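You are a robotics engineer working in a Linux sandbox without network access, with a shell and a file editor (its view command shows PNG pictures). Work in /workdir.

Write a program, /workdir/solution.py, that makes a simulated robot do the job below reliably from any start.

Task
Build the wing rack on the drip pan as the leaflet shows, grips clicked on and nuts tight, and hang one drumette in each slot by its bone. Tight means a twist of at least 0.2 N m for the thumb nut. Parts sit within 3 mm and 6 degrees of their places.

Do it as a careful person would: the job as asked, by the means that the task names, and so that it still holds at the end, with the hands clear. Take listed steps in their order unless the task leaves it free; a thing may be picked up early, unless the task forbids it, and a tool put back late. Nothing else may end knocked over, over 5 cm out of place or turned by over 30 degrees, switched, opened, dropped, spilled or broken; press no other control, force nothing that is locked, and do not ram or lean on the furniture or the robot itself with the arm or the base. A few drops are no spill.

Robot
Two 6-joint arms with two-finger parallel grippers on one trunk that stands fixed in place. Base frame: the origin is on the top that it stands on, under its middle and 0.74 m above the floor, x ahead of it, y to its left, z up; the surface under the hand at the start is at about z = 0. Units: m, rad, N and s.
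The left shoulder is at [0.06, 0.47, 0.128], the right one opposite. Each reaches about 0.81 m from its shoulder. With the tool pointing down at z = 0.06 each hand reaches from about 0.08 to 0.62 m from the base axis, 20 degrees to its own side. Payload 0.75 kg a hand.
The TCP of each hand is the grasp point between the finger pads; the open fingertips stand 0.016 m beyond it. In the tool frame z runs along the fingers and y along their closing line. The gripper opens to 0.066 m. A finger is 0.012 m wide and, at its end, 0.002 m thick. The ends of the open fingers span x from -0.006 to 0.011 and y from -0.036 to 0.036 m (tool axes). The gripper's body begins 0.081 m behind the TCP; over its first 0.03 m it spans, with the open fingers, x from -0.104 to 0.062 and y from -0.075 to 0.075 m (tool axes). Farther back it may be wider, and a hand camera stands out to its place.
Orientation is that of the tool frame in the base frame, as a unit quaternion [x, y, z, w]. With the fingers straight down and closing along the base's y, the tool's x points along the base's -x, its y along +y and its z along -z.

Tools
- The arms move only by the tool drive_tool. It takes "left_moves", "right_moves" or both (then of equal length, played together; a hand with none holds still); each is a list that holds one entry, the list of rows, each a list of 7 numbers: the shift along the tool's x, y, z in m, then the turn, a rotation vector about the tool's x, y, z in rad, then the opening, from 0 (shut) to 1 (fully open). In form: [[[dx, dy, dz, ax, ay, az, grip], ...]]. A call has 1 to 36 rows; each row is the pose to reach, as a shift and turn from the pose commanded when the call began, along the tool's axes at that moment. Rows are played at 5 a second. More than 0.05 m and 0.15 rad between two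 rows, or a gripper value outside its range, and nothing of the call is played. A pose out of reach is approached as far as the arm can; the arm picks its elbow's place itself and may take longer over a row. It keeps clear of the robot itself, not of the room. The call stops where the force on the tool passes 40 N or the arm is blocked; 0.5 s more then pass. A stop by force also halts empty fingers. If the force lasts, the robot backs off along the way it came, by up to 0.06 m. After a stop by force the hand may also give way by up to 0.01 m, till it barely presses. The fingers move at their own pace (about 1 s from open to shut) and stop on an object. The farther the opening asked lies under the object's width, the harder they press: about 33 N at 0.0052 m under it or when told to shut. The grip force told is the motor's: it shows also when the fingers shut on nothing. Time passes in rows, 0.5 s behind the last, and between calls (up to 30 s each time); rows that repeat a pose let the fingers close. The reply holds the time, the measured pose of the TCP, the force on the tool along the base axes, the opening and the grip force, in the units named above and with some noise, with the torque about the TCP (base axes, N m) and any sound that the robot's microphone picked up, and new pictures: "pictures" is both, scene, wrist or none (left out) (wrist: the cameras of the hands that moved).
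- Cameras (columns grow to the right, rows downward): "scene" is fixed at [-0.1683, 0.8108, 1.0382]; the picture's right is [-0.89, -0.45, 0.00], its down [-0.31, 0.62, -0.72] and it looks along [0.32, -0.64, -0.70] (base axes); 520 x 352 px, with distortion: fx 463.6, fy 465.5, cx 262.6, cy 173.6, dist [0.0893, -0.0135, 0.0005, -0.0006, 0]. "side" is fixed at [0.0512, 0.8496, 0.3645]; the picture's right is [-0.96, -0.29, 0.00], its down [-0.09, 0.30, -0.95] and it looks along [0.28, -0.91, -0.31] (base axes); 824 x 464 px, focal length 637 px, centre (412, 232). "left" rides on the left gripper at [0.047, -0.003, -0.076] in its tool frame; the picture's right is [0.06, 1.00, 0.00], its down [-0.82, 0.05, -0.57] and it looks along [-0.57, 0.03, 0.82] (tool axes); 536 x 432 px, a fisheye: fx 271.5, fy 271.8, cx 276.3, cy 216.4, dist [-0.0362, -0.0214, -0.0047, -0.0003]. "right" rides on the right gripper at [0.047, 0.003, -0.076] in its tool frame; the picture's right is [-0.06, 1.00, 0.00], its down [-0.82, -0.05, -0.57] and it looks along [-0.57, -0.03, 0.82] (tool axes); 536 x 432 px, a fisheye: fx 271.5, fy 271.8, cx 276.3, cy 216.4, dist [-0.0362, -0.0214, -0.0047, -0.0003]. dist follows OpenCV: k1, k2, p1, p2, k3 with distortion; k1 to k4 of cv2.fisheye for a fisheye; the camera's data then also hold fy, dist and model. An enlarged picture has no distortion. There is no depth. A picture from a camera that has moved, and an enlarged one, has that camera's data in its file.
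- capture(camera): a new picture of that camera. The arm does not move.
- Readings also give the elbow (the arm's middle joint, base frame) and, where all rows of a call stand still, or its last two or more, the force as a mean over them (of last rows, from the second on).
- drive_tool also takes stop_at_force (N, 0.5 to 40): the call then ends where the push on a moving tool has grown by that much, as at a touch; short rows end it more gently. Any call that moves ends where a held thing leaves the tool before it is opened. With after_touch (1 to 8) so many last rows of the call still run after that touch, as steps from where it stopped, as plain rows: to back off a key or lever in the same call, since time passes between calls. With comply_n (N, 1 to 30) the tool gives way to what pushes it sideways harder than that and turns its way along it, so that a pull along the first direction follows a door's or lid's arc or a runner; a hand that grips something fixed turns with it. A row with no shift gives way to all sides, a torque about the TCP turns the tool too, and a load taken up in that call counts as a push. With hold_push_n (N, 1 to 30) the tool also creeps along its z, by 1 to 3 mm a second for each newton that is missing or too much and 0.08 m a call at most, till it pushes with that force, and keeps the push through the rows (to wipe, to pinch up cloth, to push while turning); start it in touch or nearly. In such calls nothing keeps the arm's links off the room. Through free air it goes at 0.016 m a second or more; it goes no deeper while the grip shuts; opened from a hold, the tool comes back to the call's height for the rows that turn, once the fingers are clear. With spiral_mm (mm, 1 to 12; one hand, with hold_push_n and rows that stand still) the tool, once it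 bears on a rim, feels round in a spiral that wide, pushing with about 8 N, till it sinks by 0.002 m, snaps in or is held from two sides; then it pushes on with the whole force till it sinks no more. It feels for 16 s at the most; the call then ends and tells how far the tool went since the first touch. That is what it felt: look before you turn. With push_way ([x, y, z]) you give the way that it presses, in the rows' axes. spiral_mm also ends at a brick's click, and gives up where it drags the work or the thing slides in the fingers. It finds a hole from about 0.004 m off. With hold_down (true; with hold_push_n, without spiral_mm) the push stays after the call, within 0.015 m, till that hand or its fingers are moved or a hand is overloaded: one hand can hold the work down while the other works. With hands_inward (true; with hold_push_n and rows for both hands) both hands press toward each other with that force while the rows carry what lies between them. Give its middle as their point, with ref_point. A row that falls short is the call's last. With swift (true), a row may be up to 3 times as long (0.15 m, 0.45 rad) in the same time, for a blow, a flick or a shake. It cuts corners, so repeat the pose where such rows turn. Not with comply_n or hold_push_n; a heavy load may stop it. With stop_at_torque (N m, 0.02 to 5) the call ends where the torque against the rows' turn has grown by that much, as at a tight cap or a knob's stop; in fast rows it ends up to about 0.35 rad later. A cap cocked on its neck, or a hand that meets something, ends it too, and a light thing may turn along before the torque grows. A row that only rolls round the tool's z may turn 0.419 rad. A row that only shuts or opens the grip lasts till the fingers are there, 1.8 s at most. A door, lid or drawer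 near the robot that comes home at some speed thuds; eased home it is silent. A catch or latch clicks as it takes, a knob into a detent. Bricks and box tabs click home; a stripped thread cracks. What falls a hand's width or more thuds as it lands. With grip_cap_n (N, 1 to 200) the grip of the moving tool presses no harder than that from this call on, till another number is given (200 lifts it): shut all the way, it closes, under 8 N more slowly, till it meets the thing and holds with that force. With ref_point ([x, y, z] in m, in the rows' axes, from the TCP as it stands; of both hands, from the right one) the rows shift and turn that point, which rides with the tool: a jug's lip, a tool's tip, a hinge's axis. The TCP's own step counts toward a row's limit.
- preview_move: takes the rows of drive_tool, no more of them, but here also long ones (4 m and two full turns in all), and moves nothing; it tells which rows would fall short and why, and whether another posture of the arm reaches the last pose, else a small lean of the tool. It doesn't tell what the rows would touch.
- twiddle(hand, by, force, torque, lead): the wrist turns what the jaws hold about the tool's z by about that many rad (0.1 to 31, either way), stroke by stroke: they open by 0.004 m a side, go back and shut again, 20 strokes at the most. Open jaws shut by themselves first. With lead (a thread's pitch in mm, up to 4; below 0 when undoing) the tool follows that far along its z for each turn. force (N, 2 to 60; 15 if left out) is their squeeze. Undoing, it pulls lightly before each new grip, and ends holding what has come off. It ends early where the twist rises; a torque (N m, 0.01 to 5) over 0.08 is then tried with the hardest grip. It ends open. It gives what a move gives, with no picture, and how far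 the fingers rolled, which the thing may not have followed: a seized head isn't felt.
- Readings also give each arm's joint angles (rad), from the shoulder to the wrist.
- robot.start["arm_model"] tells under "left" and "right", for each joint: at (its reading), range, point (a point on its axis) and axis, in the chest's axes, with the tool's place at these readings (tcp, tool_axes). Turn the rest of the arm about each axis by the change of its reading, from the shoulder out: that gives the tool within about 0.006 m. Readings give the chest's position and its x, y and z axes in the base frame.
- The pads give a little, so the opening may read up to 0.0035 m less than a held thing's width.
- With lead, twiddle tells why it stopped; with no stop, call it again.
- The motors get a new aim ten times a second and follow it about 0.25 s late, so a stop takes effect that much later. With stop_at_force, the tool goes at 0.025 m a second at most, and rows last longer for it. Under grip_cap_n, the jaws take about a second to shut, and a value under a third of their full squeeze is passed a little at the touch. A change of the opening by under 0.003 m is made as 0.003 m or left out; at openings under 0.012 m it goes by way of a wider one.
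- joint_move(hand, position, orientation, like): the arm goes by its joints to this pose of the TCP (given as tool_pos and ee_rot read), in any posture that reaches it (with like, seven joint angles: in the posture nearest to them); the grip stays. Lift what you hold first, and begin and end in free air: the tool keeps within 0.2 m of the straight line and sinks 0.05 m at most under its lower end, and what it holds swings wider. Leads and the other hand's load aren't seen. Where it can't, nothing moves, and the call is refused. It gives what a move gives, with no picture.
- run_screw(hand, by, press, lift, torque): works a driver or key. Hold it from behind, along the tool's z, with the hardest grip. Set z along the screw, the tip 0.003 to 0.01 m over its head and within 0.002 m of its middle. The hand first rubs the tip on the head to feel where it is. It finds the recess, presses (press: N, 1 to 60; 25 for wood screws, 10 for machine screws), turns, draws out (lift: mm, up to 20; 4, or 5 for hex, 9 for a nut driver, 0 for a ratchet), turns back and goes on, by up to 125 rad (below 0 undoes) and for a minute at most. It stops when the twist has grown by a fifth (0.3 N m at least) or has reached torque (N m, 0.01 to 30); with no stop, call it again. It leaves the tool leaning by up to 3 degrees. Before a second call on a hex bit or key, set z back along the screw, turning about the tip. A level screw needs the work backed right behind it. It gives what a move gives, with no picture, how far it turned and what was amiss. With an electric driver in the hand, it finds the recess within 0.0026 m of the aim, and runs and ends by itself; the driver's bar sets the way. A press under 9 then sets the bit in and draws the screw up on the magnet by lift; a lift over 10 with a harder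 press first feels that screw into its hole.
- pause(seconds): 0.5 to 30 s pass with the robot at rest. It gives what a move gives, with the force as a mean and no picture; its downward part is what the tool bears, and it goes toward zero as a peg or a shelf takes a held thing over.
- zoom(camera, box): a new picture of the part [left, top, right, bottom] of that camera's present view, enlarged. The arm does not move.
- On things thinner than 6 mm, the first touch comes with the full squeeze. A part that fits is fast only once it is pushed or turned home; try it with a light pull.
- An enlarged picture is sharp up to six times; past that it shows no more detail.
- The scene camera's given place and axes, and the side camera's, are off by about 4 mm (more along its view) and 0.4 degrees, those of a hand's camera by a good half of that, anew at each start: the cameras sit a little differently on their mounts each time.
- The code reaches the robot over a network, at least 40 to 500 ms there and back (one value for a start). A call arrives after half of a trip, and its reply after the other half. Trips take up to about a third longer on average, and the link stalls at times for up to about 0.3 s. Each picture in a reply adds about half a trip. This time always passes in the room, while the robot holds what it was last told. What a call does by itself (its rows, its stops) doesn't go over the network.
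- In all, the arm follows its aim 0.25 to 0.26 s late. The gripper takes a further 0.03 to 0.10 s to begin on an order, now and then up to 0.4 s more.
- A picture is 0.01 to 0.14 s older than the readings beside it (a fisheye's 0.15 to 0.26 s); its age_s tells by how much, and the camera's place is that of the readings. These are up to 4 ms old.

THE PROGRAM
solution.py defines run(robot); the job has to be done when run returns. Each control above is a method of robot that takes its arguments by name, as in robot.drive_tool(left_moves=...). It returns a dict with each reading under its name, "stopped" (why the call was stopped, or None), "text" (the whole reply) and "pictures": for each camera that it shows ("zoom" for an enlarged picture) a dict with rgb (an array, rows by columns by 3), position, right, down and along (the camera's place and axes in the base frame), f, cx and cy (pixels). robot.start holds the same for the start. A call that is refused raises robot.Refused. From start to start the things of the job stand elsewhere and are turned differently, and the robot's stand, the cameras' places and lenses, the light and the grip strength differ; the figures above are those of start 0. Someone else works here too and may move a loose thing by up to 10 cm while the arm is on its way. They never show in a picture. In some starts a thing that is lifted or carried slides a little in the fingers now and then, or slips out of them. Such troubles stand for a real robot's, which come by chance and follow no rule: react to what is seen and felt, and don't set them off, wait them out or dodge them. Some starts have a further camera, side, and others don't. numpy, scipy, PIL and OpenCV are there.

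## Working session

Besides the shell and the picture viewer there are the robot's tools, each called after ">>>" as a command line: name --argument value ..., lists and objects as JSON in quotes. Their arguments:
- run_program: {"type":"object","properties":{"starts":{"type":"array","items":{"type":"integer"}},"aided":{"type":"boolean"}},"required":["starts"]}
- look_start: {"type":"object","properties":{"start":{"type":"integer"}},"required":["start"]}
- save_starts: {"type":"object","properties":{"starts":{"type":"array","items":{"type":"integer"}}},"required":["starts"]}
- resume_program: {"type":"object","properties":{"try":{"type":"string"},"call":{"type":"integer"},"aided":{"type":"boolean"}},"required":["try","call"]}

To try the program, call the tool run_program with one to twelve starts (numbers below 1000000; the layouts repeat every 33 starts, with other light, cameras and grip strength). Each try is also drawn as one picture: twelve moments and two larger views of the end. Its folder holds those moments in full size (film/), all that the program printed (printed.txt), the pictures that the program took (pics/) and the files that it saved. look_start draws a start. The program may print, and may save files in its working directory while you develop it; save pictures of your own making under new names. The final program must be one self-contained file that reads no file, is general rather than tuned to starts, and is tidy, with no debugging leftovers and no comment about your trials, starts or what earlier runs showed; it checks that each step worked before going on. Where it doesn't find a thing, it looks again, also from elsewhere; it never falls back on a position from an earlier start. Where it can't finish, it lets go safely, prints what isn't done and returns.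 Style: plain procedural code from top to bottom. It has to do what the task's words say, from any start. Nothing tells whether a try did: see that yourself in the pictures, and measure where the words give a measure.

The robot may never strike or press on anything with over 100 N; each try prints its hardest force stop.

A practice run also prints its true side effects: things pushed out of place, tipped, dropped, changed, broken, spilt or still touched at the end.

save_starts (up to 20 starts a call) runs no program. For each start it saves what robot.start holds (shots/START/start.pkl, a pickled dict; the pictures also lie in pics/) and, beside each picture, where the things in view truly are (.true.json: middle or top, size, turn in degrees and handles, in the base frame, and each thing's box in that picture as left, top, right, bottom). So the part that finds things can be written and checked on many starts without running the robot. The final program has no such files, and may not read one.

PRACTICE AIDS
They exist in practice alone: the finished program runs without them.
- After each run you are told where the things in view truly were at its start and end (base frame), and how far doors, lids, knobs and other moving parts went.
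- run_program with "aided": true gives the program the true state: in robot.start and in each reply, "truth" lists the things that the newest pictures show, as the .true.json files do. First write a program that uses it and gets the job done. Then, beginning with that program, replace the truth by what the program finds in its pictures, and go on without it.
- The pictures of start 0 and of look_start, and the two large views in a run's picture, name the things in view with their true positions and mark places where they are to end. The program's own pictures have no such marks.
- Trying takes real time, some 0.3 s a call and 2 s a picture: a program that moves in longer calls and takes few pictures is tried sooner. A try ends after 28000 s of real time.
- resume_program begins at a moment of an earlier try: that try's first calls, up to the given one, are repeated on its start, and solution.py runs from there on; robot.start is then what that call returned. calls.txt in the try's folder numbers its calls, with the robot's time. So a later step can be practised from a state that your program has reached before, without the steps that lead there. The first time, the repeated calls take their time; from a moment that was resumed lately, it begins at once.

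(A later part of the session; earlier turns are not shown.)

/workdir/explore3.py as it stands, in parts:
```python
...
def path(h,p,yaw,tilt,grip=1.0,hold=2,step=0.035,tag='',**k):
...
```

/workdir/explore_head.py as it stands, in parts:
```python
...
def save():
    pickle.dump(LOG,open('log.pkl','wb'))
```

View /workdir/v/ends052.png

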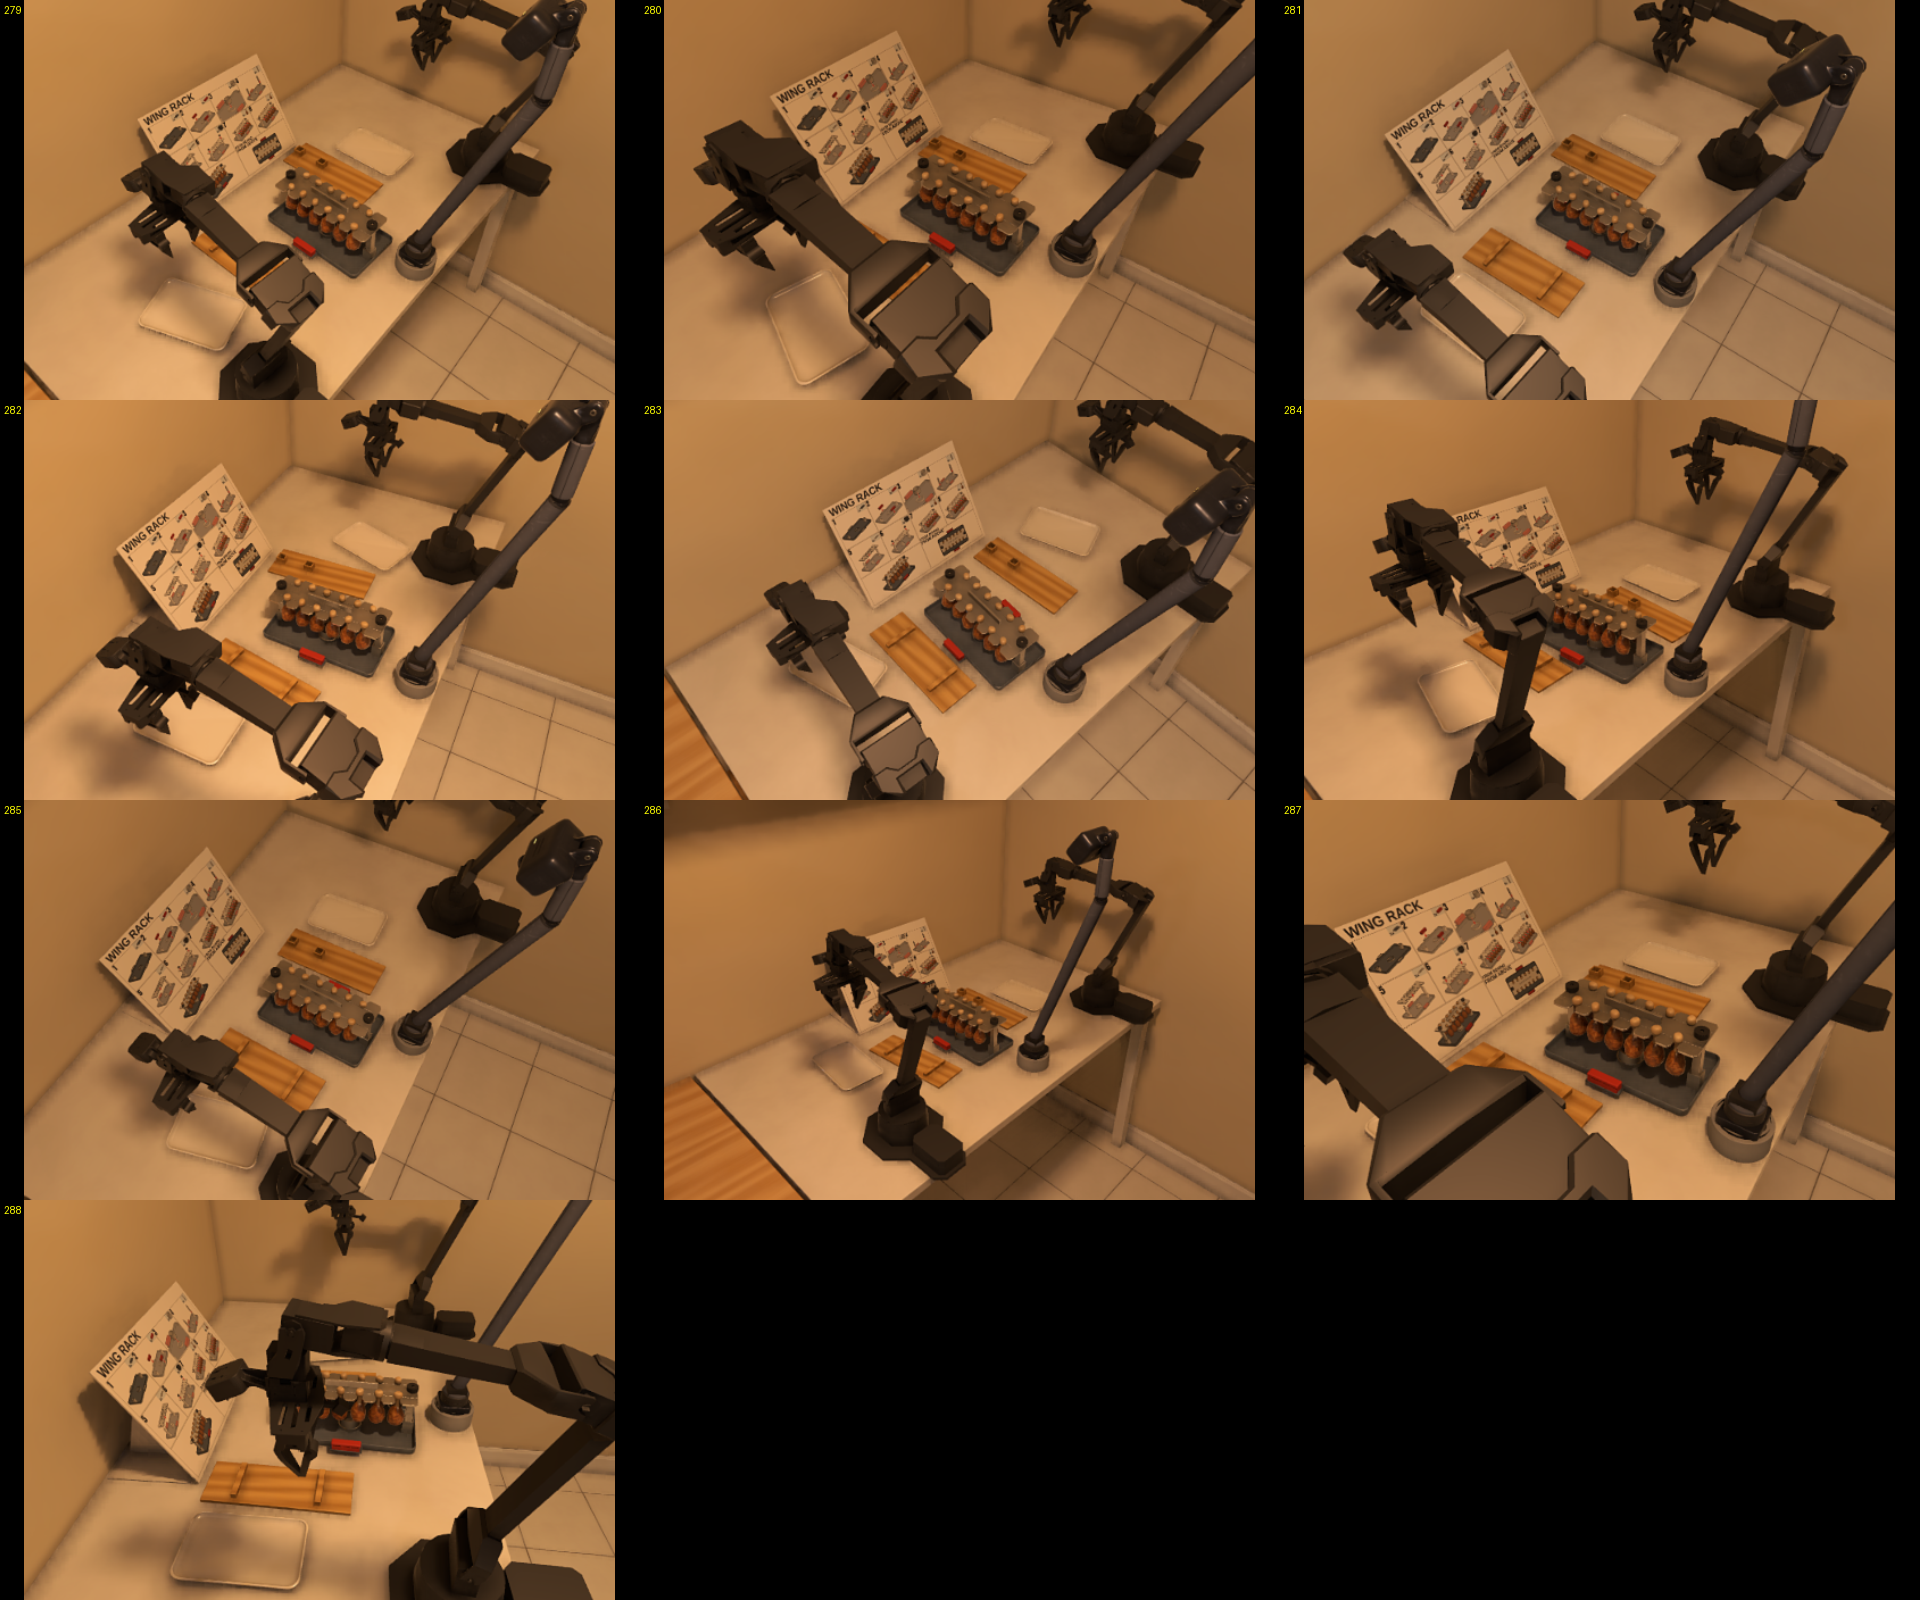

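```bash
cd /workdir && python - <<'E'
from PIL import Image, ImageDraw
import glob,os
def pics(s): return sorted(glob.glob(f'runs/052_start{s}/pics/*.png'),key=lambda f:int(os.path.basename(f).split('_')[0]))
def tile(f,W,H,label,crop=None):
    im=Image.open(f).convert('RGB')
    if crop: im=im.crop(crop)
    s=min(W/im.width,H/im.height); im=im.resize((int(im.width*s),int(im.height*s)),Image.LANCZOS)
    im=im.point(lambda v:min(255,int(255*(v/255)**0.75))); ImageDraw.Draw(im).text((4,4),label,fill=(255,255,0)); return im
W,H=480,290
M=Image.new('RGB',(W*4,H*5))
for i,s in enumerate(range(279,289)):
    P=pics(s)
    for j,h in enumerate(('left','right')):
        f=[p for p in P if p.endswith(h+'.png')][-3]
        k=2*i+j; M.paste(tile(f,W,H,f'{s} '+os.path.basename(f),(20,0,536,310)),((k%4)*W,(k//4)*H))
M.save('v/a.png')
W,H=240,200
rows=[]
for s,c in ((282,748),(282,832),(287,267),(288,139),(288,156)):
    calls=[l.split() for l in open(f'runs/052_start{s}/calls.txt')]
    n=sum(w[3] in('capture','zoom') for w in calls[:c])
    P=[p for p in pics(s) if not os.path.basename(p).startswith('000')]
    rows.append([(p,f'{s} '+os.path.basename(p)) for p in P[n-3:n+5]])
M=Image.new('RGB',(W*8,H*len(rows)))
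for r,row in enumerate(rows):
    for k,(p,l) in enumerate(row): M.paste(tile(p,W,H,l),(k*W,r*H))
M.save('v/b.png')
E
```

```text
(no output)
```

View /workdir/v/a.png

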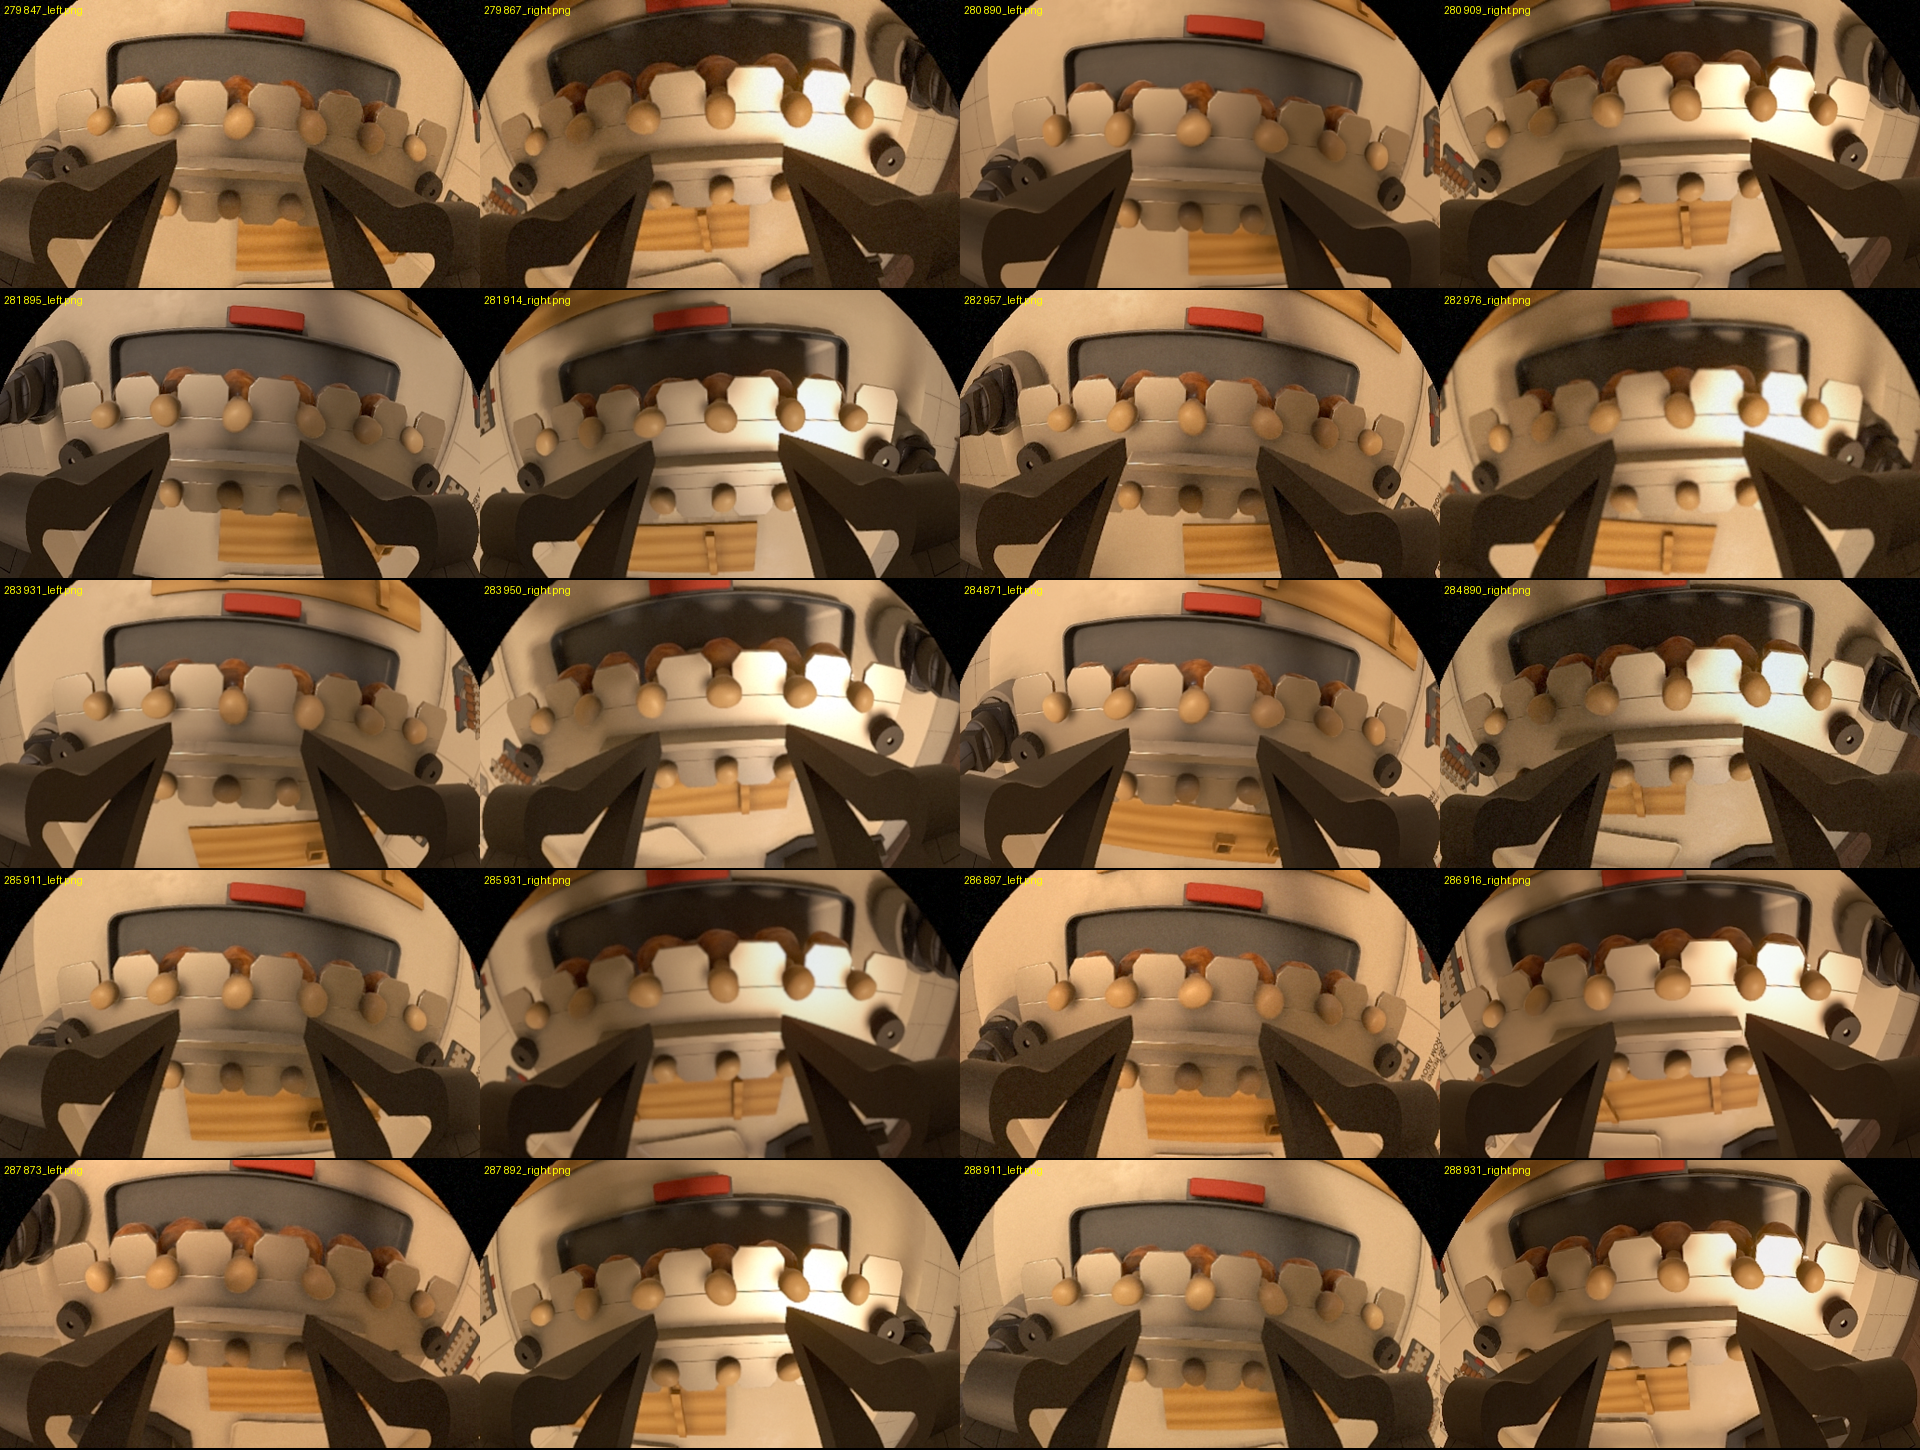

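View /workdir/v/b.png

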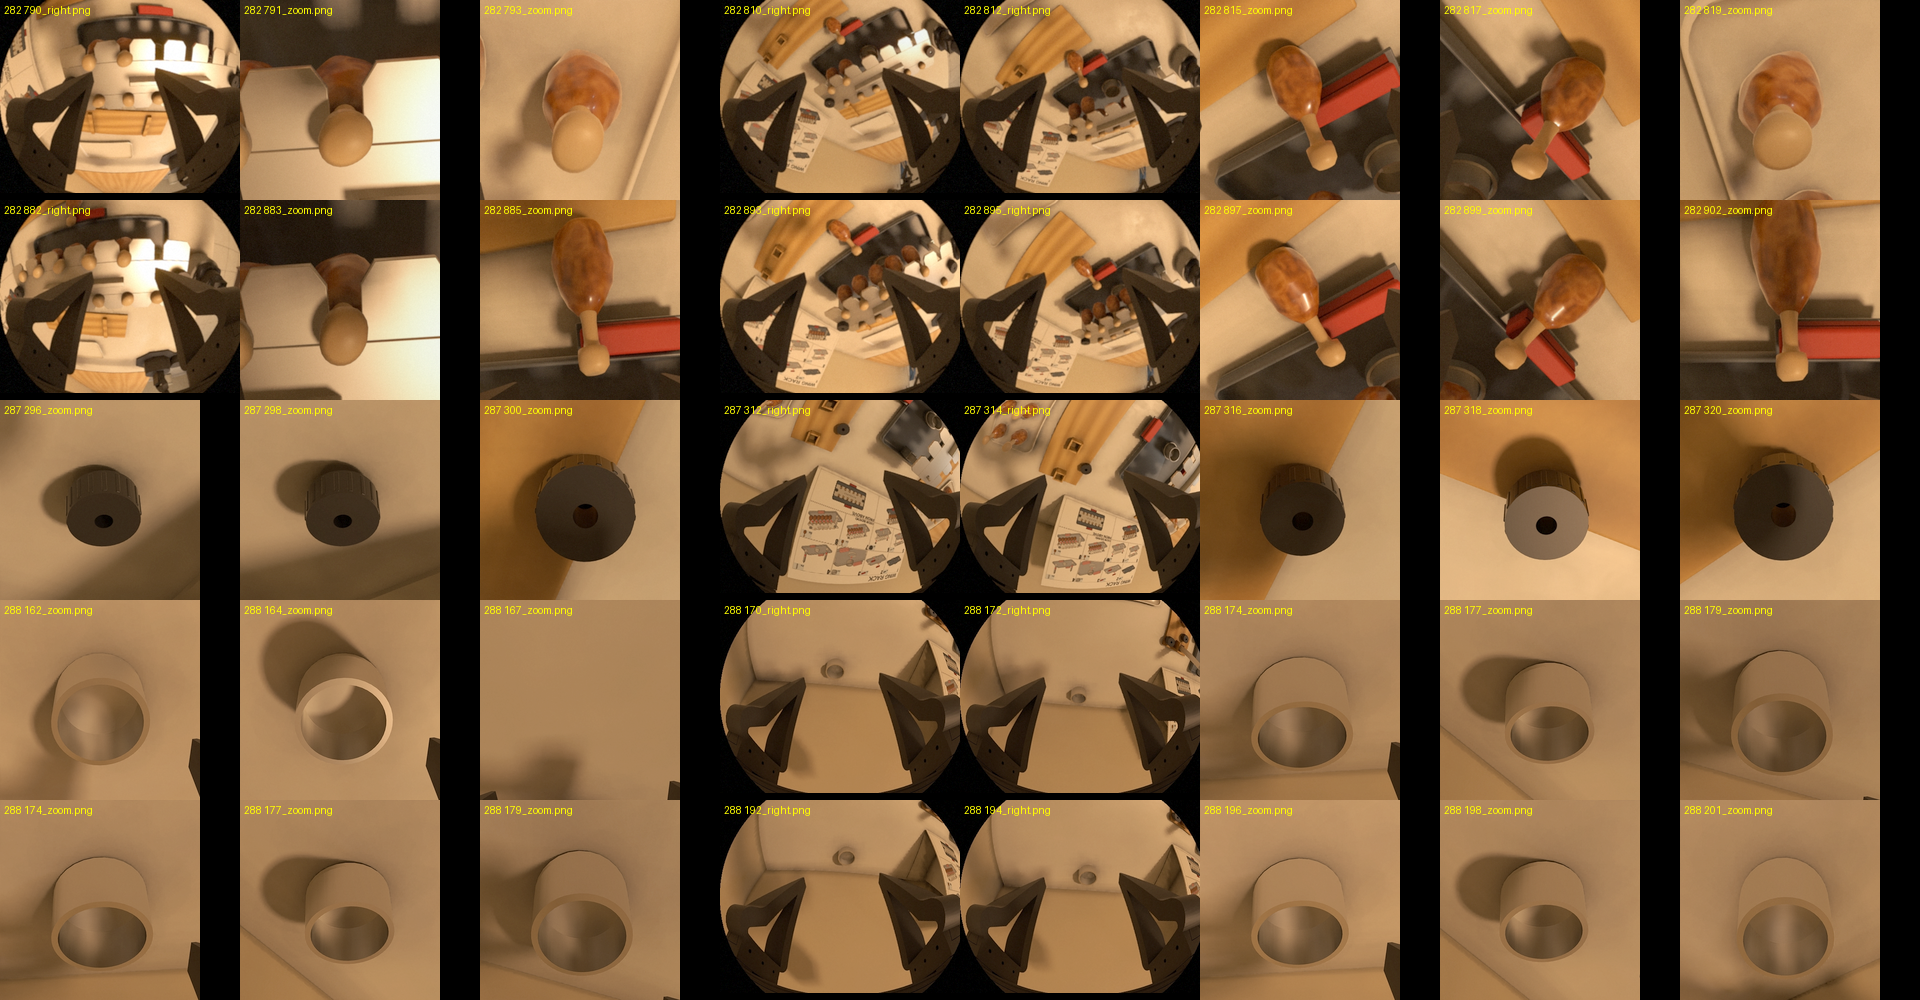

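```bash
cd /workdir && cmp solution.py final_b.txt && cmp solution.py runs/052_start288/solution.py && python -m py_compile solution.py && grep -n "^import\|^from" solution.py; grep -nE "open\(|pickle|truth|note\(|DEV|INJ" solution.py; grep -n "print(" solution.py
```

```text
6:from functools import lru_cache
7:from itertools import product
9:import cv2
10:import numpy as np
11:from scipy.spatial import ConvexHull
12:from scipy.spatial.transform import Rotation
2462:            print("Trouble:", trouble)
2480:        print("The hands could not be drawn clear.")
2482:        print("Not done:", ", ".join(label for label, *_ in pending))
2484:        print("The rack is built and all twelve drumettes hang.")
```

```bash
cd /workdir && cmp solution.py final_b.txt && echo same_as_final && cmp solution.py runs/052_start288/solution.py && echo same_as_last_run && python3 -c "import ast;ast.parse(open('solution.py').read());print('parses')" && wc -l solution.py && grep -nE "open\(|pickle|imread|np\.load|truth|imwrite" solution.py; ls runs | tail -12
```

```text
same_as_final
same_as_last_run
parses
2489 solution.py
051_start264
052_start279
052_start280
052_start281
052_start282
052_start283
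052_start284
052_start285
052_start286
052_start287
052_start288
off0
```

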